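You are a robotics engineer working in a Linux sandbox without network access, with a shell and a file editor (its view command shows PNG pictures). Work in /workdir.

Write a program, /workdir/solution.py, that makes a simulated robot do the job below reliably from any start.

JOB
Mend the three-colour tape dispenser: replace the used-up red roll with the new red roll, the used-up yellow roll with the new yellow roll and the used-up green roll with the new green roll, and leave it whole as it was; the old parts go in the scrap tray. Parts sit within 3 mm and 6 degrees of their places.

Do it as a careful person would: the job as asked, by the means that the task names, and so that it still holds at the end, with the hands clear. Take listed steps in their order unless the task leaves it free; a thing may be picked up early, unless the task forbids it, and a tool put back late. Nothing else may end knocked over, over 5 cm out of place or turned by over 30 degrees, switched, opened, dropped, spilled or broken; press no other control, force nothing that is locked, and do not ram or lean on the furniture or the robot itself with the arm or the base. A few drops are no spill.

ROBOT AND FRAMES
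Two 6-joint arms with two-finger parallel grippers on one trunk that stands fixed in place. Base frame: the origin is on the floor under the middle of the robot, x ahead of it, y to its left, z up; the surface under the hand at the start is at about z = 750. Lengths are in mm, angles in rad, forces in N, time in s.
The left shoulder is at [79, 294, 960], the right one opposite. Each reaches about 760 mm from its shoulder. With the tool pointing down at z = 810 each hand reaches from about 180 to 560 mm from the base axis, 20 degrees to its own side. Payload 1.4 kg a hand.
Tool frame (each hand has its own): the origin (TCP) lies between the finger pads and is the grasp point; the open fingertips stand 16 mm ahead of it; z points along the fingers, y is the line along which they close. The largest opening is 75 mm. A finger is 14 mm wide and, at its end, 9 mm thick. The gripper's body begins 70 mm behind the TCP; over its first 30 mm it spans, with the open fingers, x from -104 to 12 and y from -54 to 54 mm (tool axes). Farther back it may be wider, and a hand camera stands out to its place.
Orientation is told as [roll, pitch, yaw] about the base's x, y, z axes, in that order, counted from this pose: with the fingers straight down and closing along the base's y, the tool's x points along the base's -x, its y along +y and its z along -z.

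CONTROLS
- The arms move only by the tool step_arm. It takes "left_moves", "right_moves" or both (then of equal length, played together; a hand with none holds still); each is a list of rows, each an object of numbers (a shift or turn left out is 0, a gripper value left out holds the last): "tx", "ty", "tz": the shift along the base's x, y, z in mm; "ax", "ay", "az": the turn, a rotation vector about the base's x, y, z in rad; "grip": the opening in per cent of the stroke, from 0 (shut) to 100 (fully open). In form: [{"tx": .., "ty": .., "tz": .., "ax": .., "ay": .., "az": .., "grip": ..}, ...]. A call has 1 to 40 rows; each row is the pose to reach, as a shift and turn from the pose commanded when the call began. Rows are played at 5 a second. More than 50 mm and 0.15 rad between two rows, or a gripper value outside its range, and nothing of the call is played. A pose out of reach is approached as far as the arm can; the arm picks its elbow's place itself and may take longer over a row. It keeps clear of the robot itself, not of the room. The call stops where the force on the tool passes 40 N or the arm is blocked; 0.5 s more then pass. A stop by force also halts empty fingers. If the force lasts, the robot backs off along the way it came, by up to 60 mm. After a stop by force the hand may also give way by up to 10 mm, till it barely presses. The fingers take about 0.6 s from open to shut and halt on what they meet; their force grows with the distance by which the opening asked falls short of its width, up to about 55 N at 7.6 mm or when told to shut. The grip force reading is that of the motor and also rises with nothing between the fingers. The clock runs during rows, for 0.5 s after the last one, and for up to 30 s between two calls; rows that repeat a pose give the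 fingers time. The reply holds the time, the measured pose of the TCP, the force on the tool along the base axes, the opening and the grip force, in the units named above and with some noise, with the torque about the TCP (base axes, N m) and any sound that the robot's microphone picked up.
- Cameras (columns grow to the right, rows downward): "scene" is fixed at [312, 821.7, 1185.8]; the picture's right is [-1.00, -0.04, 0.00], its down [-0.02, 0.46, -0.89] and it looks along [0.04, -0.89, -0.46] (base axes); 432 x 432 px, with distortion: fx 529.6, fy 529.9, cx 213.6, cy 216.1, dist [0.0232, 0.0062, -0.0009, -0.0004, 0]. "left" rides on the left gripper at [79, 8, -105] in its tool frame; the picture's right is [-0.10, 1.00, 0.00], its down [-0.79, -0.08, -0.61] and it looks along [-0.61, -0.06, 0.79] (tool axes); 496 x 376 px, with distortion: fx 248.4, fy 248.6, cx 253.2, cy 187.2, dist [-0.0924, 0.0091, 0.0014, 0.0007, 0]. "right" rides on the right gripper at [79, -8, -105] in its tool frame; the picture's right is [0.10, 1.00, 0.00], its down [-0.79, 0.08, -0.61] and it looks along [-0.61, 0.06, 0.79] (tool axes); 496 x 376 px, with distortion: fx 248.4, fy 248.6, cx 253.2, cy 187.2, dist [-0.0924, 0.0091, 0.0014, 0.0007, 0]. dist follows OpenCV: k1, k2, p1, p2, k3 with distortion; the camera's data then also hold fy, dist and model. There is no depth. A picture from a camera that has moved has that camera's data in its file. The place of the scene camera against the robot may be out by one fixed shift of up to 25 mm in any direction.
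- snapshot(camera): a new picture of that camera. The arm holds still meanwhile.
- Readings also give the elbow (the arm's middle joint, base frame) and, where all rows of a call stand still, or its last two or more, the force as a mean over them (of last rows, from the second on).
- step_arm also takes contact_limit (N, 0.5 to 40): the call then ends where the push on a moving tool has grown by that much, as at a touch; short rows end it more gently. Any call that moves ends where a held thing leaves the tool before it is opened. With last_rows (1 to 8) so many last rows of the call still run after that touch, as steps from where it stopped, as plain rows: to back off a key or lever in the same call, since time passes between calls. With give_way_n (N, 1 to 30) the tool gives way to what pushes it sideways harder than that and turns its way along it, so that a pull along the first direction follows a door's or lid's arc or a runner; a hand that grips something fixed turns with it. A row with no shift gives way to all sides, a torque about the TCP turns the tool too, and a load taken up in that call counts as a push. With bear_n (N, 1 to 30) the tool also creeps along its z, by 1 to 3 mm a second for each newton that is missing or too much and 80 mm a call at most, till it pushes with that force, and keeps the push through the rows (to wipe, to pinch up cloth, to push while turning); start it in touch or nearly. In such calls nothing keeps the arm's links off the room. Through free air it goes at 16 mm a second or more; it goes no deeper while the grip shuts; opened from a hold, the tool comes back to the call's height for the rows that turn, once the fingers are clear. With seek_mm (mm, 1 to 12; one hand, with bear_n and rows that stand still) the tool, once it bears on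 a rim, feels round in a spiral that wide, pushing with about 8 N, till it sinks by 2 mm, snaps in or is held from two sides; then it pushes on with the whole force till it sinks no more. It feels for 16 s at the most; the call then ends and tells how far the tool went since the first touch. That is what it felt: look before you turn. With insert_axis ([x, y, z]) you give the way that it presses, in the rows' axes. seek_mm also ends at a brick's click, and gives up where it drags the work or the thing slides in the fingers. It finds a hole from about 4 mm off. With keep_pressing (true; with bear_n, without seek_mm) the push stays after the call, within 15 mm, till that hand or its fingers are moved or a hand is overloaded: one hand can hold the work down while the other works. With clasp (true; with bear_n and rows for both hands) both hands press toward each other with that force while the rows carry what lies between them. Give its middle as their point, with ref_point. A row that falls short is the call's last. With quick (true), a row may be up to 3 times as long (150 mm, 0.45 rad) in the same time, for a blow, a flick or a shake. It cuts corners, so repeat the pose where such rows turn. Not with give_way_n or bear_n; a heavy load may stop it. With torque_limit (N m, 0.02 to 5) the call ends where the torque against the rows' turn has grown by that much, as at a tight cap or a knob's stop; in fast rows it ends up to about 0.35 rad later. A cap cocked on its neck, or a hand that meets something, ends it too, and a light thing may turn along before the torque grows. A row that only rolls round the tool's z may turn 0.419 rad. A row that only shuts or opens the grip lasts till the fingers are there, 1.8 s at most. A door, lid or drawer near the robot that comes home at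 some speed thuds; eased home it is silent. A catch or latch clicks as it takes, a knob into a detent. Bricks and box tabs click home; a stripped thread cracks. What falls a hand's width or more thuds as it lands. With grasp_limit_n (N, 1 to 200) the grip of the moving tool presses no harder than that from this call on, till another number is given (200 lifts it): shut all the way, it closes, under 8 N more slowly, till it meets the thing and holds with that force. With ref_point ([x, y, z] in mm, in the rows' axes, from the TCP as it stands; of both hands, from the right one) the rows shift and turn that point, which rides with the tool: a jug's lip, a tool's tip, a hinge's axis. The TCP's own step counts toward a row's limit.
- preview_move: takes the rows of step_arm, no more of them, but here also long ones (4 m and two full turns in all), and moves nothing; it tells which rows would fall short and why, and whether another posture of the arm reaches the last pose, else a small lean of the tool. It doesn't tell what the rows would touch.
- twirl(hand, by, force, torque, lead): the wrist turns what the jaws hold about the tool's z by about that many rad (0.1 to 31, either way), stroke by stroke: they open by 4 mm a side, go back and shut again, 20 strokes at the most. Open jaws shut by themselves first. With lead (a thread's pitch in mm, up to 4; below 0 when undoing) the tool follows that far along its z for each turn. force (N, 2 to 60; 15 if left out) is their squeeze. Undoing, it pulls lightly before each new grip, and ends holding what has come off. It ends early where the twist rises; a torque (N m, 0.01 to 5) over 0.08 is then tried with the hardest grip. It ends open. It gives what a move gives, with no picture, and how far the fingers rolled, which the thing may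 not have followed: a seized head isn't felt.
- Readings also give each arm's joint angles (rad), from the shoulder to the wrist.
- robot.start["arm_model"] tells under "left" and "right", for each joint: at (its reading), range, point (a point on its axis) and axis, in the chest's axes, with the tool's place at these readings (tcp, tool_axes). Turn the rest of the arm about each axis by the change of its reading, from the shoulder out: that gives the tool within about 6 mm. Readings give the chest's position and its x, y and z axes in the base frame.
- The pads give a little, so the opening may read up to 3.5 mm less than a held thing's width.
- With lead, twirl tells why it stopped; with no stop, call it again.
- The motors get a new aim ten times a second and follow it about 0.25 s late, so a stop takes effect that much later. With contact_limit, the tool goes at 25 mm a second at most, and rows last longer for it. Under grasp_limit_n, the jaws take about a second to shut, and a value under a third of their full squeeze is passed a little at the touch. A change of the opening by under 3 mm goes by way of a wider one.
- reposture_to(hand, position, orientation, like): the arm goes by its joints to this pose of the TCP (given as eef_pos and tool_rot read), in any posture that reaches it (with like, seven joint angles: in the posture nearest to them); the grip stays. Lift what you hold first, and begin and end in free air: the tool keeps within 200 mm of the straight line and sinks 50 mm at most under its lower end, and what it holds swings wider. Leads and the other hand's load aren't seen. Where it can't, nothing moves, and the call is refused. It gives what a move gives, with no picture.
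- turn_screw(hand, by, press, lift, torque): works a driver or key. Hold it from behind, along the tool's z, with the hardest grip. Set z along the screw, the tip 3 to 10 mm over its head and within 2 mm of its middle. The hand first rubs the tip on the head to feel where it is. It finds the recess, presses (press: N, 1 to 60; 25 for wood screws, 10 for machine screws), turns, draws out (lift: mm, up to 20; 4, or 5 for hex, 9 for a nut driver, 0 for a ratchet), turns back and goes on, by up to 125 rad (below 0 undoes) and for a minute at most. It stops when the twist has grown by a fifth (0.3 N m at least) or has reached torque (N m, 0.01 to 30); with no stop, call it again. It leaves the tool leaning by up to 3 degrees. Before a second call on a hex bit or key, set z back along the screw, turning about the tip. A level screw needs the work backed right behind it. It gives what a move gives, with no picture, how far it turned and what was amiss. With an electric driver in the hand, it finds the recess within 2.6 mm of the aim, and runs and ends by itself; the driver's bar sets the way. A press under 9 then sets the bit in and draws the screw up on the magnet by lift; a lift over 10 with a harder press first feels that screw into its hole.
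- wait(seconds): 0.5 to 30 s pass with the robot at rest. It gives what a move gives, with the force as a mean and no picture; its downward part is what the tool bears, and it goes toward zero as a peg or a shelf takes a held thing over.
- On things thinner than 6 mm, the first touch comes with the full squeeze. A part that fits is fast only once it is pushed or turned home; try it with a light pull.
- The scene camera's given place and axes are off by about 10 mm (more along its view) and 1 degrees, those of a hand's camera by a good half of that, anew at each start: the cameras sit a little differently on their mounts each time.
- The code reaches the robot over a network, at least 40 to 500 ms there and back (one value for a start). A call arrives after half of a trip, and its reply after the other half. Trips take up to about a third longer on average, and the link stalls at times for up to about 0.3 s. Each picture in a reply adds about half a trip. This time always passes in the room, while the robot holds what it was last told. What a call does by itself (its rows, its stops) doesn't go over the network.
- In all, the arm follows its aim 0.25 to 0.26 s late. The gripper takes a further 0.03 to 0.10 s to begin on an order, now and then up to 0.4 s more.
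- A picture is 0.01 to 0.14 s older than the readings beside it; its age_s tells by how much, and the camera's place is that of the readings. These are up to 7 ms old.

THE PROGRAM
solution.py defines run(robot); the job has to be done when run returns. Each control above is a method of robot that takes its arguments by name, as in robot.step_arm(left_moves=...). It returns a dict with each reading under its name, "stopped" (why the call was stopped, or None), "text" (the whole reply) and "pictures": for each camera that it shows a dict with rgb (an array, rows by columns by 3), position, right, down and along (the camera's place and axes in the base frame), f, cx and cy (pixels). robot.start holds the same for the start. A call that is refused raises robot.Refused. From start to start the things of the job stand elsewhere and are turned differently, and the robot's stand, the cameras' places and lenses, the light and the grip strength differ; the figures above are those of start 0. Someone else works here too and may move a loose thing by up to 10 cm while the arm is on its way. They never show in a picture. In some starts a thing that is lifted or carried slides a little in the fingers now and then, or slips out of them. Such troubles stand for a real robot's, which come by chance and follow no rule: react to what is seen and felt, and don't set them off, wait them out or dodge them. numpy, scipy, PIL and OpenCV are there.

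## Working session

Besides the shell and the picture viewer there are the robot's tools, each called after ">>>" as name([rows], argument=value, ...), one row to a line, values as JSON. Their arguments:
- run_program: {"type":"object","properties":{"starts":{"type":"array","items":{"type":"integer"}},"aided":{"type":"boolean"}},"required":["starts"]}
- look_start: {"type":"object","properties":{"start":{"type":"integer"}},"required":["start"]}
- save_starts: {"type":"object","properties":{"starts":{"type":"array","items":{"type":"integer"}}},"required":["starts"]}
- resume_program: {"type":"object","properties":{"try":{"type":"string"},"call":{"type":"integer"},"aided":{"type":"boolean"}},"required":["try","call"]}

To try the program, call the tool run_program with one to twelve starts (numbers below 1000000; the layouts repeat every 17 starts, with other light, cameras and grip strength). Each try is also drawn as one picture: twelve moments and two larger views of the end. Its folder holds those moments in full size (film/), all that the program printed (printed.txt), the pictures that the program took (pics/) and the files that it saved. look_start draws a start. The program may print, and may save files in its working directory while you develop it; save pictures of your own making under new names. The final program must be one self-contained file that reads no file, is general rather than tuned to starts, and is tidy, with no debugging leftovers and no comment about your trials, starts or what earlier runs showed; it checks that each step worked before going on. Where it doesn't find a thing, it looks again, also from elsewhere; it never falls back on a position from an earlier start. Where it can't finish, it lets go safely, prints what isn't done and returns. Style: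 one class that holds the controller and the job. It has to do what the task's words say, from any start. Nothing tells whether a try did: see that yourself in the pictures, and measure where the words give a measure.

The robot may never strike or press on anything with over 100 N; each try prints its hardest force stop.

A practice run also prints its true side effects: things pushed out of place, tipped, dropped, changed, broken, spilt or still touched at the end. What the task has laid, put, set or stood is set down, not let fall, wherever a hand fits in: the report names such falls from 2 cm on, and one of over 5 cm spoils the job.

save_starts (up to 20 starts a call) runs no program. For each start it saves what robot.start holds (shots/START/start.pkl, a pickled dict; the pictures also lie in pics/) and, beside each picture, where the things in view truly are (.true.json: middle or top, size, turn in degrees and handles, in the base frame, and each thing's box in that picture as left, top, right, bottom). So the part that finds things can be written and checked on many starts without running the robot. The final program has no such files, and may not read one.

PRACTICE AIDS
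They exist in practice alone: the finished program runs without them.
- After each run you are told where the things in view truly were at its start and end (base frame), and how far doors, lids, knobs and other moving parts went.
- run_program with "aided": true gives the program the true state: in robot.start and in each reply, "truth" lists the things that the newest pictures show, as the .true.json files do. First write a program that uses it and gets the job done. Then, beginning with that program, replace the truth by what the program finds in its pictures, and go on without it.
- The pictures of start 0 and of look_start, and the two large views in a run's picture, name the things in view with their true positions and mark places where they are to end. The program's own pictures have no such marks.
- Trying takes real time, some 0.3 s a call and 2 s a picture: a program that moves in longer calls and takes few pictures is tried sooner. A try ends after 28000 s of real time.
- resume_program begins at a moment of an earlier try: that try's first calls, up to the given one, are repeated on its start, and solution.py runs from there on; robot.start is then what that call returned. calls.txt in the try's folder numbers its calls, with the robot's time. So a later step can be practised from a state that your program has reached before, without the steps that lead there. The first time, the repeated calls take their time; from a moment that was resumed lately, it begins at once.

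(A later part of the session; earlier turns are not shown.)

View /workdir/v/a.jpg

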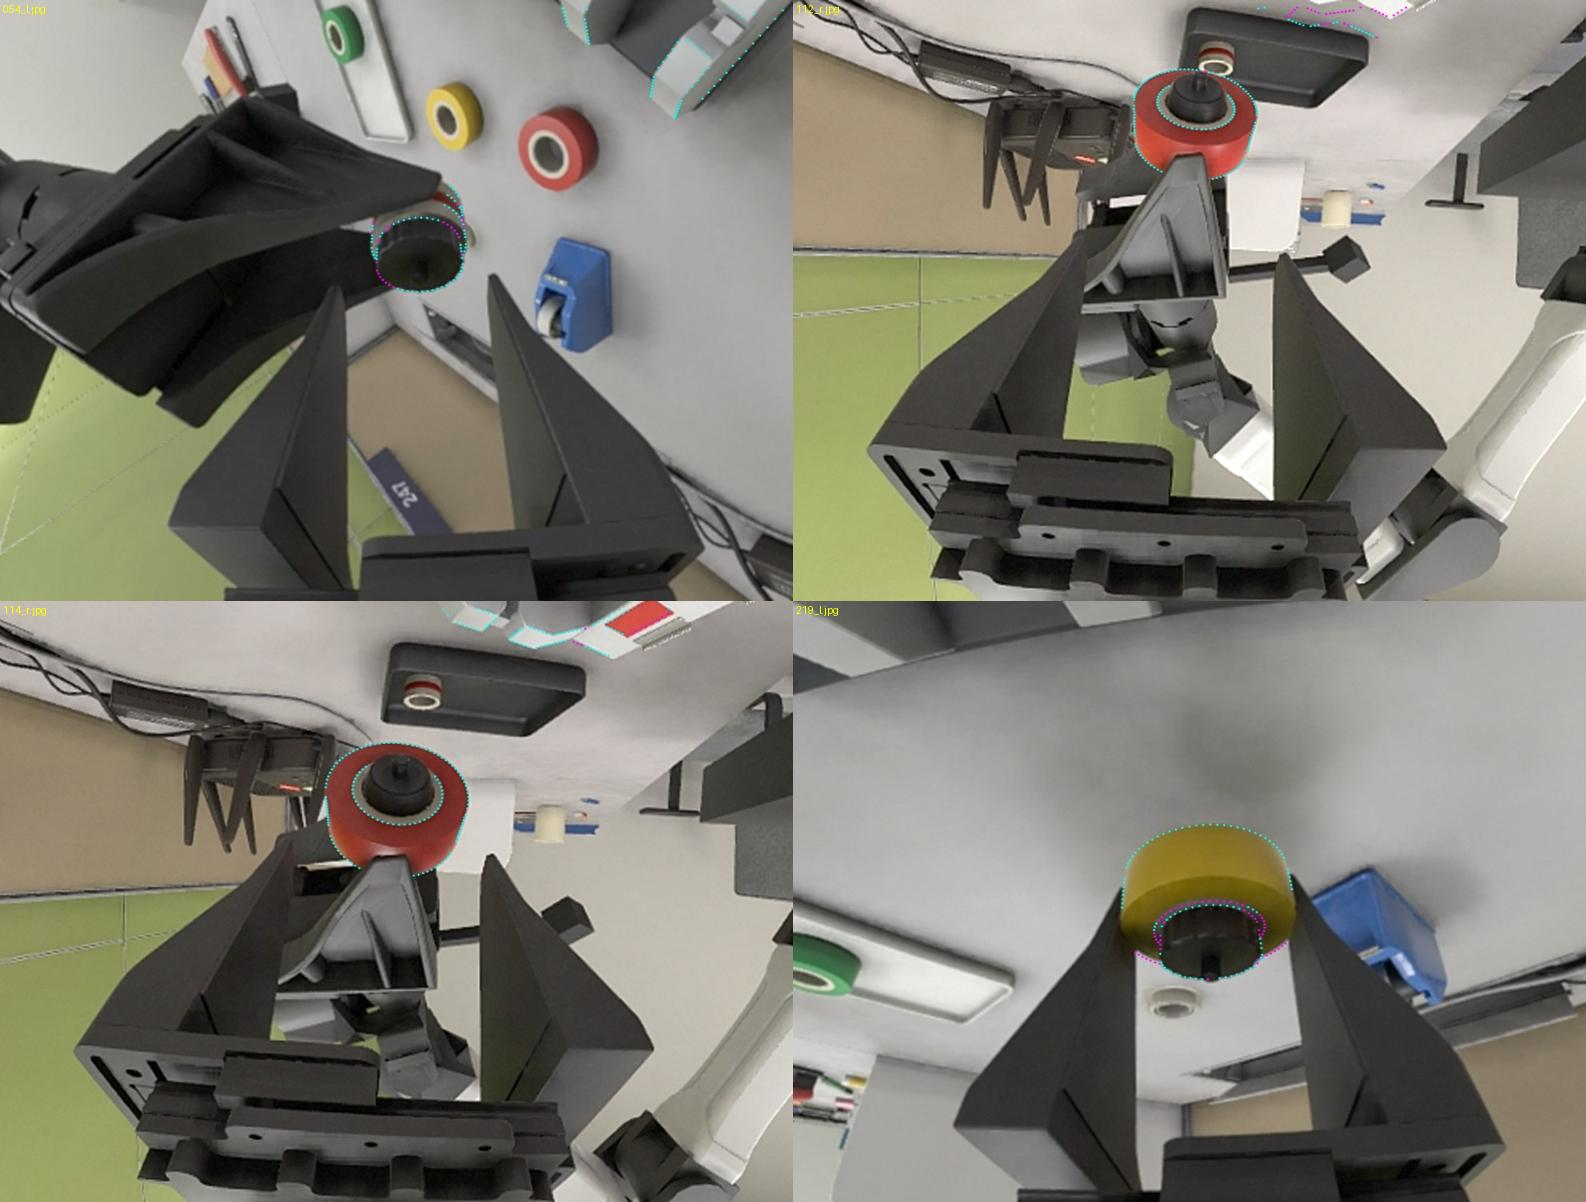

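```bash
cd /workdir && ls && wc -l src/*.py dev.py && cat src/a_geometry.py src/b_vision.py
```

```text
C
L
__pycache__
base.py
dev.py
fit0.py
fit1.pkl
fit1.py
fit2.py
fit3.py
fit4.py
fit5.pkl
fit5.py
lg.py
lk.py
mock.py
mont.py
pics
reach.py
runs
shots
show_truth.py
solution.py
src
start0
sub.py
t_body.py
t_find.py
t_geo.py
t_hand.py
t_lag.py
t_plan.py
v
vis.py
x_body.py
x_body2.py
x_drop.py
zoom.py
  184 src/a_geometry.py
  141 src/b_vision.py
  183 src/c_models.py
  119 src/d_find.py
  181 src/e_robot.py
  158 src/f_see.py
  276 src/g_job.py
   99 dev.py
 1341 total
"""Change the three rolls of a three-colour tape dispenser with two arms."""
from types import SimpleNamespace as Record

import cv2
import numpy as np
from scipy.optimize import least_squares
from scipy.spatial import ConvexHull
from scipy.spatial.transform import Rotation

# Lengths are in mm. Poses are 4 x 4 matrices. Rolls, cores and spindles have their axis along
# their own x, which points from the spindle's nose to its collar. The dispenser's frame has its
# origin in the middle spindle, x along the spindles, y toward the cutters and z up.
COLOURS = ("red", "yellow", "green")
BAY = {"red": 54.0, "yellow": 0.0, "green": -54.0}
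TABLE = 750.0
AXLE_HEIGHT = 45.0
ROLL, CORE, BORE, HALF = 27.0, 17.0, 13.0, 9.5
DRUM, COLLAR, SPINDLE, PIN = 12.5, 15.0, 18.5, 24.5
TRAY = Record(half=np.array([85.0, 65.0]), floor=4.0, rim=25.0)
STROKE = 75.0
X, Y, Z = np.eye(3)
SIDE = {"left": 1, "right": -1}


# ---------------------------------------------------------------------------------- geometry

def unit(v):
    v = np.asarray(v, float)
    return v / np.maximum(np.linalg.norm(v, axis=-1, keepdims=True), 1e-9)


def norm(v):
    return float(np.linalg.norm(v))


def turn(vector):
    return cv2.Rodrigues(np.asarray(vector, float))[0]


def turn_of(matrix):
    return Rotation.from_matrix(matrix[:3, :3]).as_rotvec()


def pose(rotation=np.eye(3), at=(0, 0, 0)):
    T = np.eye(4)
    T[:3, :3], T[:3, 3] = rotation, at
    return T


def shift(vector):
    return pose(at=vector)


def spin(axis, degrees):
    return pose(turn(unit(axis) * np.radians(degrees)))


def inverse(T):
    return pose(T[:3, :3].T, -T[:3, :3].T @ T[:3, 3])


def apply(T, points):
    return np.asarray(points, float) @ T[:3, :3].T + T[:3, 3]


def axis_pose(at, axis, up):
    """The pose at a point with its x along the axis and its z as near to `up` as can be."""
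    x = unit(axis)
    z = unit(up - x * (x @ up))
    return pose(np.c_[x, np.cross(z, x), z], at)


def blend(A, B, share):
    rotation = turn(turn_of(B @ inverse(A)) * share) @ A[:3, :3]
    return pose(rotation, A[:3, 3] + (B[:3, 3] - A[:3, 3]) * share)


def apart(A, B):
    """The distance and the angle (rad) between two poses."""
    return norm(A[:3, 3] - B[:3, 3]), norm(turn_of(A @ inverse(B)))


def angle(a, b):
    return float(np.degrees(np.arccos(np.clip(unit(a) @ unit(b), -1, 1))))


def lattice(*spans):
    axes = [np.arange(-int(reach / step), int(reach / step) + 1) * step for reach, step in spans]
    return np.stack(np.meshgrid(*axes, indexing="ij"), -1).reshape(-1, len(axes))


def solid(corners, grow=0.0):
    """A convex body as rows of planes (n, d), with n.p + d < 0 inside."""
    planes = np.unique(ConvexHull(np.asarray(corners, float)).equations.round(5), axis=0)
    return planes - [0, 0, 0, grow]


def box(low, high):
    return np.r_[np.c_[np.eye(3), -np.asarray(high, float)], np.c_[-np.eye(3), low]]


def cylinder(radius, start, end, grow=0.0, sides=20):
    t = np.arange(sides) * 2 * np.pi / sides
    mantle = np.c_[np.zeros(sides), np.cos(t), np.sin(t), np.full(sides, -radius)]
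    return np.r_[mantle, [[-1, 0, 0, start], [1, 0, 0, -end]]] - [0, 0, 0, grow]


def moved(T, solids):
    back = inverse(T)
    return [planes @ back for planes in solids]


def clearance(points, solids):
    """About the least distance between the points and the solids; below zero inside."""
    return min([(points @ s[:, :3].T + s[:, 3]).max(1).min() for s in solids], default=999.0)


def hidden(points, solids):
    """Which points cannot be seen from the origin for the solids."""
    result = np.zeros(len(points), bool)
    for planes in solids:
        slope = points @ planes[:, :3].T
        slope = np.where(np.abs(slope) < 1e-9, 1e-9, slope)
        t = -planes[:, 3] / slope
        result |= np.where(slope < 0, t, 0).max(1) < np.minimum(np.where(slope > 0, t, 1).min(1), 1)
    return result


# -------------------------------------------------------------------------------- kinematics

def make_arm(model, chest):
    used = [i for i, axis in enumerate(model["axis"]) if norm(axis) > 0.5]
    u, _, vt = np.linalg.svd(np.array(model["tool_axes"]).T)
    return Record(used=used, zero=np.array(model["at"])[used], range=np.array(model["range"])[used],
                  points=apply(chest, model["point"])[used],
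                  axes=unit(np.array(model["axis"])[used] @ chest[:3, :3].T),
                  tool=chest @ pose(u @ vt, model["tcp"]))


def forward(arm, q):
    """The tool's pose, and a point and the direction of each joint's axis."""
    R, t, points, axes = np.eye(3), np.zeros(3), [], []
    for point, axis, change in zip(arm.points, arm.axes, q - arm.zero):
        points.append(R @ point + t)
        axes.append(R @ axis)
        R = R @ turn(axis * change)
        t = points[-1] - R @ point
    return pose(R, t) @ arm.tool, np.array(points), np.array(axes)


def solve(arm, T, q=None):
    """Joint angles for a pose, and their margin (rad) to the limits; below zero if out of reach."""
    if q is None:
        heading = T[:3, 3] - arm.points[0]
        q = [np.arctan2(heading[1], heading[0]) * arm.axes[0][2], 0.6, 1.4, 0.8, 1.57, 0.0]
    q, before = np.array(q, float), np.inf
    for k in range(40):
        now, points, axes = forward(arm, q)
        miss = np.r_[(T[:3, 3] - now[:3, 3]) / 200, turn_of(T @ inverse(now))]
        if norm(miss) < 1e-4:
            return q, min((q - arm.range[:, 0]).min(), (arm.range[:, 1] - q).min(), q[2] - 0.4)
        if k > 6 and norm(miss) > 0.98 * before:
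            break
        before = norm(miss)
        J = np.r_[np.cross(axes, now[:3, 3] - points).T / 200, axes.T]
        step = J.T @ np.linalg.solve(J @ J.T + min(1e-3, norm(miss) / 100) * np.eye(6), miss)
        q = np.clip(q + step * min(1, 0.4 / np.abs(step).max()), *arm.range.T)
    return q, -0.5 - norm(miss)


def joint_loads(arm, q):
    """A rough guess of the torque (N m) that the arm's weight puts on each joint."""
    T, points, axes = forward(arm, q)
    masses = [(1, points[1:3].mean(0), 1.2), (2, points[2:4].mean(0), 1.0),
              (3, points[3:5].mean(0), 0.45), (5, apply(T, (-40, 0, -120)), 1.0)]
    return np.array([sum(axes[j] @ np.cross(at - points[j], -Z * 9.81e-3 * mass)
                         for link, at, mass in masses if link >= j) for j in range(6)])


def joint_errors(terms, loads):
    """True less read joint angles: an offset, a sag under load and the play taken up by it."""
    offset, sag, play = np.reshape(terms, (3, 6))
    return offset + sag * loads + play * np.tanh(loads / 0.1)


# ------------------------------------------------------------------- fitting edges in pictures
# A model maps the eye's place (in the model's frame) to its edges and its solids. Edges are four
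# arrays: points, directions, the way to the edge's inner side, and the change of colour that is
# expected on going there (zero for any).

LIGHT, DARK, ANY = np.ones(3) / 3, -np.ones(3) / 3, np.zeros(3)
HUE = {"red": np.array([0.8, -0.6, -0.2]), "yellow": np.array([0.4, 0.3, -0.7]),
       "green": np.array([-0.7, 0.8, -0.1])}


def make_view(picture):
    u, _, vt = np.linalg.svd(np.c_[picture["right"], picture["down"], picture["along"]])
    image = np.asarray(picture["rgb"], np.float32)
    sample = image[:int(0.45 * len(image))].reshape(-1, 3)
    return Record(image=image * (120 / max(np.percentile(sample.mean(1), 70), 40)),
                  camera=pose(u @ vt, picture["position"]), solids=[], slopes={},
                  focal=np.array([picture["f"], picture.get("fy", picture["f"])]),
                  centre=np.array([picture["cx"], picture["cy"]]),
                  dist=np.array(picture.get("dist", np.zeros(5)), float))


def project(view, points):
    depth = np.maximum(points[..., 2], 1.0)
    x, y = points[..., 0] / depth, points[..., 1] / depth
    k1, k2, p1, p2, k3 = view.dist
    r = np.minimum(x * x + y * y, 3.0)
    bent = [x * k + 2 * p1 * x * y + p2 * (r + 2 * x * x), y * k + p1 * (r + 2 * y * y) + 2 * p2 * x * y]
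    return np.stack(bent, -1) * view.focal + view.centre


def on_level(view, pixels, height):
    """Where the rays of the pixels meet a level plane, in the base frame."""
    K = np.array([[view.focal[0], 0, view.centre[0]], [0, view.focal[1], view.centre[1]], [0, 0, 1]])
    flat = cv2.undistortPoints(np.asarray(pixels, float).reshape(-1, 1, 2), K, view.dist)[:, 0]
    rays = np.c_[flat, np.ones(len(flat))] @ view.camera[:3, :3].T
    eye = view.camera[:3, 3]
    return eye + rays * ((height - eye[2]) / np.minimum(rays[:, 2:], -1e-3))


def in_sight(view, points, solids=(), border=4):
    """The pixels of points given in the camera's frame, and which of them can be seen."""
    pixels = project(view, points)
    size = np.array(view.image.shape[1::-1])
    seen = (points[:, 2] > 20) & (pixels > border).all(1) & (pixels < size - 1 - border).all(1)
    seen[seen] = ~hidden(points[seen], list(solids) + view.solids)
    return pixels, seen


def visible_edges(view, model, T):
    (points, along, inward, change), solids = model(inverse(T)[:3, 3])
    pixels, seen = in_sight(view, apply(T, points), moved(T, solids))
    points, along, inward, change, pixels = (a[seen] for a in (points, along, inward, change, pixels))
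    normals = unit(project(view, apply(T, points + 0.1 * along)) - pixels)[:, ::-1] * [-1, 1]
    inside = project(view, apply(T, points + 0.1 * inward)) - pixels
    return points, pixels, normals * np.where((inside * normals).sum(1) < 0, -1, 1)[:, None], change


def edge_strength(step, change):
    return np.where(np.abs(change).sum(-1) > 0, (step * change).sum(-1), np.abs(step).mean(-1))


def search_edges(view, pixels, normals, change, reach):
    """The offsets and strengths of the four best edges along each normal."""
    offsets = np.arange(-reach - 1.5, reach + 1.51, 0.5)
    profile = 0
    for aside in (-1, 0, 1):
        at = (pixels + aside * normals[:, ::-1] * [-1, 1])[:, None] + normals[:, None] * offsets[:, None]
        profile += cv2.remap(view.image, at.astype(np.float32), None, cv2.INTER_LINEAR,
                             borderMode=cv2.BORDER_REPLICATE) / 3
    step = (profile[:, 4:] + profile[:, 3:-1] - profile[:, 1:-3] - profile[:, :-4]) / 2
    strength = edge_strength(step, change[:, None])
    a, b, c = strength[:, :-2], strength[:, 1:-1], strength[:, 2:]
    peaks = np.where((b > a) & (b >= c) & (b > 3), b, 0)
    places = offsets[3:-3] + np.clip(0.25 * (a - c) / np.minimum(a - 2 * b + c, -1e-6), -0.5, 0.5)
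    best = np.argsort(-peaks, 1)[:, :4]
    return np.take_along_axis(places, best, 1), np.take_along_axis(peaks, best, 1)


def track(view, model, start, slack, play, reaches=(5, 3, 2), prior=None):
    """Refine a pose (camera frame) that is known to about `slack` mm and `play` rad."""
    T, prior = start, start if prior is None else prior
    stiffness = np.diag(1 / np.repeat([slack, play], 3) ** 2)
    for reach in reaches:
        points, pixels, normals, change = visible_edges(view, model, T)
        if len(points) < 12:
            return Record(T=T, score=0.0, count=0)
        offsets, strength = search_edges(view, pixels, normals, change, reach)
        aims, rows = (pixels * normals).sum(1)[:, None] + offsets, np.arange(len(points))
        for k in range(6):
            sigma = max(0.5, 0.5 * reach * 0.75 ** k)
            placed = apply(T, points)
            pixels = project(view, placed)
            misses = aims - (pixels * normals).sum(1)[:, None]
            weights = np.minimum(strength / 25, 1) / (1 + (misses / sigma) ** 2) ** 2
            pick = weights.argmax(1)
            miss, weight = misses[rows, pick], weights[rows, pick] / (2 * sigma) ** 2
            G = np.stack([((project(view, placed + e / 20) - pixels) * normals).sum(1) * 20
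                          for e in np.eye(3)], 1)
            J = np.c_[G, np.cross(placed - T[:3, 3], G)]
            H = J.T @ (J * weight[:, None]) + stiffness
            pull = np.r_[prior[:3, 3] - T[:3, 3], turn_of(prior @ inverse(T))]
            step = np.linalg.solve(H, J.T @ (weight * miss) + stiffness @ pull)
            T = pose(turn(step[3:]) @ T[:3, :3], T[:3, 3] + step[:3])
    good = (np.abs(miss) < 1) & (strength[rows, pick] > 5)
    return Record(T=T, score=good.mean(), count=good.sum(), spread=np.linalg.inv(H),
                  pixels=pixels, good=good)


def sweep(view, model, T, shifts, blur, keep):
    """The shifted poses at which the model's edges lie best on the picture's."""
    points, _, normals, change = visible_edges(view, model, T)
    if len(points) < 12:
        return []
    if blur not in view.slopes:
        soft = cv2.GaussianBlur(view.image, (0, 0), blur) * blur / 3.2
        view.slopes[blur] = np.stack([cv2.Sobel(soft, -1, 1, 0), cv2.Sobel(soft, -1, 0, 1)], 2)
    few = np.unique(np.linspace(0, len(points) - 1, 100).astype(int))
    pixels = np.rint(project(view, apply(T, points[few]) + shifts[:, None])).astype(int)
    pixels = np.clip(pixels, 0, np.array(view.image.shape[1::-1]) - 1)
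    step = (view.slopes[blur][pixels[..., 1], pixels[..., 0]] * normals[few][:, :, None]).sum(2)
    scores = np.clip(edge_strength(step, change[few]) / 20, -0.3, 1).mean(1)
    found = []
    for _ in range(keep):
        best = scores.argmax()
        found.append(shift(shifts[best]) @ T)
        scores[np.abs(pixels - pixels[best]).max((1, 2)) < 3 * blur] = -1
    return found


def fit(view, model, guess, slack, play, keep=3):
    """Find a model within `slack` mm of a guessed pose in the camera's frame."""
    size = max(norm(guess[:3, 3]), 50) / view.focal[0]
    step = max(1.5 * size, slack / 12)
    ray = axis_pose((0, 0, 0), guess[:3, 3], Y)
    shifts = apply(ray, lattice((slack, max(4 * step, slack / 3)), (slack, step), (slack, step)))
    starts = [guess] + sweep(view, model, guess, shifts, 1.5 if step < 2 * size else 2.5, keep)
    fits = [track(view, model, T, slack, play, prior=guess) for T in starts]
    return max(fits, key=lambda f: f.count * f.score)
```

```bash
cd /workdir && cat src/c_models.py src/d_find.py
```

```text
# ------------------------------------------------------------------------ shapes of the things

def lines(items, step, trim=1.0):
    """Edges along straight lines, each given as start, end, inner side and change of colour."""
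    rows = []
    for start, end, inward, change in items:
        start, span = np.array(start, float), np.subtract(end, start)
        count = max(1, round((norm(span) - 2 * trim) / step) + 1)
        for t in np.linspace(trim, norm(span) - trim, count + 2)[1:-1]:
            rows.append([start + unit(span) * t, unit(span), inward, change])
    return tuple(np.array(rows, float).reshape(-1, 4, 3).transpose(1, 0, 2))


def arc(eye, radius, place, inward, change, facing=(-1.0, 1.0)):
    """Edges on a circle round x where the mantle faces the eye so much; inward is (x, radial)."""
    t = np.linspace(0, 2 * np.pi, int(3.2 * radius), endpoint=False)
    out = np.c_[np.zeros(len(t)), np.cos(t), np.sin(t)]
    toward = (unit(eye - out * radius - X * place) * out).sum(1)
    out = out[(toward > facing[0]) & (toward < facing[1])]
    return (out * radius + X * place, np.cross(X, out), out * inward[1] + X * inward[0],
            np.tile(change, (len(out), 1)))


def flanks(eye, radius, start, end, change):
    """The two straight edges in a cylinder's outline."""
    distance, items = np.hypot(eye[1], eye[2]), []
    for side in (-1, 1) if distance > radius + 1 else ():
        t = np.arctan2(eye[2], eye[1]) + side * np.arccos(radius / distance)
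        out = np.array([0, np.cos(t), np.sin(t)])
        items.append((out * radius + X * start, out * radius + X * end, -out, change))
    return lines(items, 2.0, 0.0)


def rims(eye, radius, start, end, change):
    """The round edges in a cylinder's outline."""
    return [arc(eye, radius, place, (0, -1), change, (-1, -0.05)) if side * (eye[0] - place) > 0
            else arc(eye, radius, place, (-side, 0), change, (0.1, 1))
            for side, place in ((-1, start), (1, end))]


def joined(parts):
    return tuple(np.concatenate(arrays) for arrays in zip(*parts))


def spindle_solids(grow):
    return [cylinder(DRUM, -SPINDLE, HALF, grow), cylinder(COLLAR, HALF, SPINDLE, grow),
            cylinder(2.5, -PIN, PIN, grow, 8)]


def ring_model(colour, radius, spindle=None):
    """A new roll or a used-up core; `spindle` tells how far a spindle in it stands out of home."""
    hue = HUE[colour]
    solids = [cylinder(radius, -HALF, HALF, -0.4)]
    if spindle is not None:
        solids += moved(shift(X * spindle), spindle_solids(-0.4))

    def model(eye):
        face, outline = np.sign(eye[0]) * HALF, hue if radius == ROLL else ANY
        parts = rims(eye, radius, -HALF, HALF, outline) + [flanks(eye, radius, -HALF, HALF, outline)]
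        if radius == ROLL:
            parts.append(arc(eye, CORE, face, (0, 1), hue * 0.5 + DARK * 0.7))
        else:
            parts += [arc(eye, CORE, side * 3.2, (-side, 0), hue + DARK * 0.36, (0.12, 1)) for side in (-1, 1)]
        if spindle is None:
            parts.append(arc(eye, BORE, face, (0, 1), LIGHT))
        else:
            collar = (COLLAR, HALF + spindle, SPINDLE + spindle, DARK)
            parts += rims(eye, *collar)[spindle > 0:] + [flanks(eye, *collar)]
        return joined(parts), solids
    return model


def spindle_model(eye):
    parts = [flanks(eye, DRUM, 3 - SPINDLE, HALF, DARK), flanks(eye, COLLAR, HALF, SPINDLE, DARK),
             rims(eye, DRUM, 3 - SPINDLE, HALF, DARK)[0], rims(eye, COLLAR, HALF, SPINDLE, DARK)[1]]
    return joined(parts), [cylinder(DRUM, 3 - SPINDLE, HALF, -0.4), cylinder(COLLAR, HALF, SPINDLE, -0.4)]


def dispenser_shape():
    half, base, slot = 7.35, -30.7, 3.7
    outer = 81 + half
    wall = [(-46.5, -8.8), (-25, 12), (-7.9, 12), (7.9, 12), (24, 12), (50, -0.3)]
    brow, foot = np.array([0, 84.8, -0.3]), np.array([0, 97.3, base])
    items, solids = [], []
    for x in (-81, -27, 27, 81):
        for side in (-1, 1):
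            face = x + side * half
            items += [((face, *wall[k]), (face, *wall[k + 1]), -side * X, LIGHT if abs(face) < 85 else ANY)
                      for k in (0, 1, 3, 4)]
            items.append(((x - half, side * 7.9, 12), (x + half, side * 7.9, 12), side * Y, LIGHT))
        for outline in ([(-46.5, base), *wall[:3], (-slot, 5.4), (-slot, base)],
                        [(slot, base), (slot, 5.4), *wall[3:], (50, base)],
                        [(-slot, base), (slot, base), (slot, -2.5), (-slot, -2.5)]):
            solids.append(solid([(x + side * half, *p) for p in outline for side in (-1, 1)], -0.4))
    front = [(50, base), wall[-1], brow[1:], foot[1:]]
    solids.append(solid([(side * outer, *p) for p in front for side in (-1, 1)], -0.4))
    for colour, x in BAY.items():
        items.append(((x - 27 + half, *wall[-1]), (x + 27 - half, *wall[-1]), Y, LIGHT))
        left, right, hue = X * (x - 13.9), X * (x + 13.9), HUE[colour]
        for a, b in ((np.array([0, 54, -0.3]), np.array([0, 72, -0.3])),
                     (brow + (foot - brow) * 0.22 + Y * 0.3, brow + (foot - brow) * 0.77 + Y * 0.3)):
            items += [(a + left, a + right, b - a, hue), (b + left, b + right, a - b, hue),
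                      (a + left, b + left, X, hue), (a + right, b + right, -X, hue)]
    for side in (-1, 1):
        items.append(((side * outer, -46.5, base), foot + side * outer * X, Z, LIGHT))
        items.append(((side * outer, *wall[-1]), brow + side * outer * X, -side * X, ANY))
    items.append((foot - outer * X, foot + outer * X, Z, LIGHT))
    return lines(items, 4.0, 0.0), solids + [box((-89.5, -54, -AXLE_HEIGHT), (89.5, 100, base - 1))]


DISPENSER_EDGES, DISPENSER_SOLIDS = dispenser_shape()
FINGER = [(6.5, 15, 2.7), (-6.4, 15, 2.7), (6.5, -12, 7.5), (-25.5, -12, 7.5), (6.5, -48, 22.4),
          (-38, -30, 10), (6.5, -62, 24), (-62, -48, 14), (-100, -62, 14)]


def finger_model(width):
    """The outline of both fingers as their own camera sees it; FINGER holds x, z and thickness."""
    items = []
    for side in (-1, 1):
        def at(x, z, thick):
            return np.array([x, side * (width / 2 + thick), z])
        tip, heel = at(6.5, 15, 0), at(-6.4, 15, 0)
        items += [(tip, at(*FINGER[0]), -Z, DARK), (at(*FINGER[0]), at(*FINGER[2]), -side * Y, DARK),
                  (at(*FINGER[2]), at(6.5, -43, 20.3), -side * Y, DARK), (tip, heel, side * Y, DARK),
                  (heel, at(-32, -21, 0), side * Y, DARK)]
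    edges = joined([lines(items, 2.0, 0.5), lines(items[::5], 0.4, 0.6)])
    return lambda eye: (edges, [])


def hand_solids(width, grow):
    solids = [box((-104, -58, -100), (12, 58, -60))]
    for side in (-1, 1):
        for part in (FINGER[:4], FINGER[2:6], FINGER[4:]):
            corners = [(x, side * (width / 2 + k * thick), z) for x, z, thick in part for k in (0, 1)]
            solids.append(solid(corners, grow))
    return solids


def nominal_camera(hand):
    right, along = unit([-0.0975 * SIDE[hand], 0.9952, 0]), np.array([-0.6091, -0.0596 * SIDE[hand], 0.7908])
    along = unit(along - right * (along @ right))
    return pose(np.c_[right, np.cross(along, right), along], (79.2, 7.7 * SIDE[hand], -104.3))


def hand_points(width):
    """Points on the outline of a hand and of its camera, in the tool's frame."""
    items = []
    for side in (-1, 1):
        for edge in (FINGER[0:7:2], FINGER[1:6:2] + FINGER[7:], FINGER[:2], [FINGER[3], (-100, -58, 27)]):
            for k in (0, 1):
                corners = [(x, side * (width / 2 + k * thick), z) for x, z, thick in edge]
                items += zip(corners, corners[1:])
    body = lattice((58, 29), (54, 27), (15, 30)) + (-46, 0, -70)
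    lens = lattice((19, 19), (22, 22), (15, 15)) + (90, 0, -115)
    wrist = lattice((35, 35), (35, 35), (40, 40)) + (0, 0, -140)
    return np.concatenate([np.linspace(a, b, 9) for a, b in items] + [body, lens, wrist])


def in_hand(tilt, along, depth):
    """A thing's pose in the tool's frame: its axis is `tilt` degrees off the way back along the
    fingers, and the point `along` its axis lies `depth` ahead of the TCP."""
    axis = np.array([-np.sin(np.radians(tilt)), 0, -np.cos(np.radians(tilt))])
    return axis_pose(Z * depth - axis * along, axis, np.cross(axis, Y))


HAND_POINTS = hand_points(STROKE)
TRUNK = [box((-150, -445, 780), (160, 445, 852)), box((0, 250, 850), (110, 350, 1050)),
         box((0, -350, 850), (110, -250, 1050))]


def used_core(colour, spindle=0):
    return Record(name=f"used-up {colour} roll", radius=CORE, force=12, model=ring_model(colour, CORE, spindle),
                  solids=[cylinder(CORE + 1, -HALF - 1, HALF + 1)] + spindle_solids(1))


def new_roll(colour, spindle=None):
    return Record(name=f"new {colour} roll", radius=ROLL, force=18, model=ring_model(colour, ROLL, spindle),
                  solids=[cylinder(ROLL + 1, -HALF - 1, HALF + 1)] + spindle_solids(1))


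BARE_SPINDLE = Record(name="spindle", radius=COLLAR, force=18, model=spindle_model, solids=spindle_solids(1))


# ------------------------------------------------------------------- finding things by colour

def colour_blobs(view, colour):
    """The middles and areas of the patches of one of the tapes' colours."""
    image = cv2.GaussianBlur(view.image, (0, 0), 0.8)
    level = image.mean(2)
    plain = (image.max(2) - image.min(2) < 0.3 * level) & (level > 60)
    if plain.any():
        image = image / unit(np.median(image[plain], 0))
    hue, saturation, value = cv2.split(cv2.cvtColor(np.float32(image / 441), cv2.COLOR_RGB2HSV))
    middle, spread, least = {"red": (0, 16, 0.5), "yellow": (46, 12, 0.55), "green": (135, 28, 0.38)}[colour]
    mask = (np.abs((hue - middle + 180) % 360 - 180) < spread) & (saturation > least) & (value > 0.1)
    _, _, stats, middles = cv2.connectedComponentsWithStats(mask.astype(np.uint8))
    return [(middle, stat[4]) for middle, stat in zip(middles[1:], stats[1:]) if stat[4] >= 10]


def on_desk(point):
    return 120 < point[0] < 760 and abs(point[1]) < 620


def dispenser_guesses(view):
    """Poses of the dispenser that rows of red, yellow and green patches suggest."""
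    guesses = []
    for ahead, height in ((63, 0), (91, -15), (0, 10)):
        spots = {}
        for colour in COLOURS:
            pixels = [middle for middle, _ in colour_blobs(view, colour)]
            places = on_level(view, pixels, TABLE + AXLE_HEIGHT + height) if pixels else []
            spots[colour] = [p for p in places if on_desk(p)]
        for red in spots["red"]:
            for green in spots["green"]:
                middle = (red + green) / 2
                if abs(norm(red - green) - 108) < 22 and any(norm(p - middle) < 12 for p in spots["yellow"]):
                    guess = axis_pose(middle, red - green, Z) @ shift((0, -ahead, -height))
                    if all(apart(guess, other)[0] > 10 for other in guesses):
                        guesses.append(guess)
    return guesses


def roll_guesses(view, colour):
    """Places of patches that are about as large as a new roll."""
    guesses = []
    for middle, area in colour_blobs(view, colour):
        place = on_level(view, middle, TABLE + 13)[0]
        size = area * (norm(place - view.camera[:3, 3]) / view.focal[0]) ** 2
        if on_desk(place) and 400 < size < 5000:
            guesses.append(place - Z * 3)
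    return guesses


def top_view(view, cells, height, image):
    """An image of the view sampled at the cells of a level plane, and which cells it shows."""
    points = np.c_[cells.reshape(-1, 2), np.full(cells[..., 0].size, height)]
    pixels, seen = in_sight(view, apply(inverse(view.camera), points))
    pixels = pixels.reshape(cells.shape).astype(np.float32)
    return cv2.remap(image, pixels, None, cv2.INTER_LINEAR), seen.reshape(cells.shape[:2])


def tray_edges():
    items = []
    for k in (0, 1):
        for side in (-1, 1):
            out, along = side * np.eye(3)[k], np.eye(3)[1 - k] * (TRAY.half[1 - k] - 14)
            for height in (2, TRAY.rim - 1):
                middle = out * TRAY.half[k] + Z * height
                items.append((middle - along, middle + along, -out, DARK))
    return lines(items, 5.0)


def tray_model(eye, edges=tray_edges()):
    points, _, inward, _ = edges
    near_side = ((points - eye) * inward).sum(1) > 0
    outline = near_side == (points[:, 2] < TRAY.rim / 2)
    return tuple(a[outline] for a in edges), []


CELL = 4.0
CELLS = np.stack(np.meshgrid(np.arange(100, 780, CELL), np.arange(-640, 640, CELL), indexing="ij"), -1)


def tray_guesses(view):
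    """Poses at which a dark patch of the scrap tray's size lies in lighter surroundings."""
    grey, seen = top_view(view, CELLS, TABLE + TRAY.rim / 2, view.image.mean(2))
    if seen.sum() < 1500:
        return []
    dark = np.where(seen, np.where(grey < 0.55 * np.percentile(grey[seen], 70), 1, -1), 0).astype(np.float32)
    offsets, found = lattice((140, CELL), (140, CELL)), []
    for degrees in range(0, 180, 10):
        local = offsets @ spin(Z, degrees)[:2, :2]
        beyond = (np.abs(local) - TRAY.half).max(1).reshape(71, 71)
        inner, outer = beyond < -6, (beyond > 14) & (beyond < 34)
        inside = cv2.filter2D(dark, -1, inner / np.float32(inner.sum()), borderType=cv2.BORDER_CONSTANT)
        around = cv2.filter2D(dark, -1, outer / np.float32(outer.sum()), borderType=cv2.BORDER_CONSTANT)
        match = np.minimum(inside, -1.5 * around) + 0.3 * (inside - around)
        cell = np.unravel_index(match.argmax(), match.shape)
        found.append((match[cell], shift((*CELLS[cell], TABLE)) @ spin(Z, degrees)))
    return [T for match, T in sorted(found, key=lambda f: -f[0])[:3] if match > 0.6]

def bare_cells(view):
    """Which cells of the desk a view shows, and which of them look like its bare top."""
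    soft = cv2.GaussianBlur(view.image, (0, 0), 1.3)
    slope = np.hypot(cv2.Sobel(soft, -1, 1, 0), cv2.Sobel(soft, -1, 0, 1)).max(2) / (8 * soft.mean(2) + 80)
    colour, seen = top_view(view, CELLS, TABLE, soft)
    eye = view.camera[:3, 3]
    seen &= np.linalg.norm(CELLS - eye[:2], axis=2) < 1.6 * (eye[2] - TABLE)
    smooth = seen & (top_view(view, CELLS, TABLE, slope)[0] < 0.018)
    sample = colour[smooth & (CELLS[..., 0] > 280) & (colour.mean(2) > 60)]
    if len(sample) < 200:
        return seen & False, seen & False
    ratio = colour / np.median(sample, 0)
    level = ratio.mean(2)
    return seen, smooth & (np.ptp(ratio, axis=2) < 0.16 * level) & (level > 0.62) & (level < 1.3)


def cell_of(points):
    index = np.rint((np.asarray(points)[..., :2] - CELLS[0, 0]) / CELL).astype(int)
    return tuple(np.moveaxis(np.clip(index, 0, np.array(CELLS.shape[:2]) - 1), -1, 0))
```

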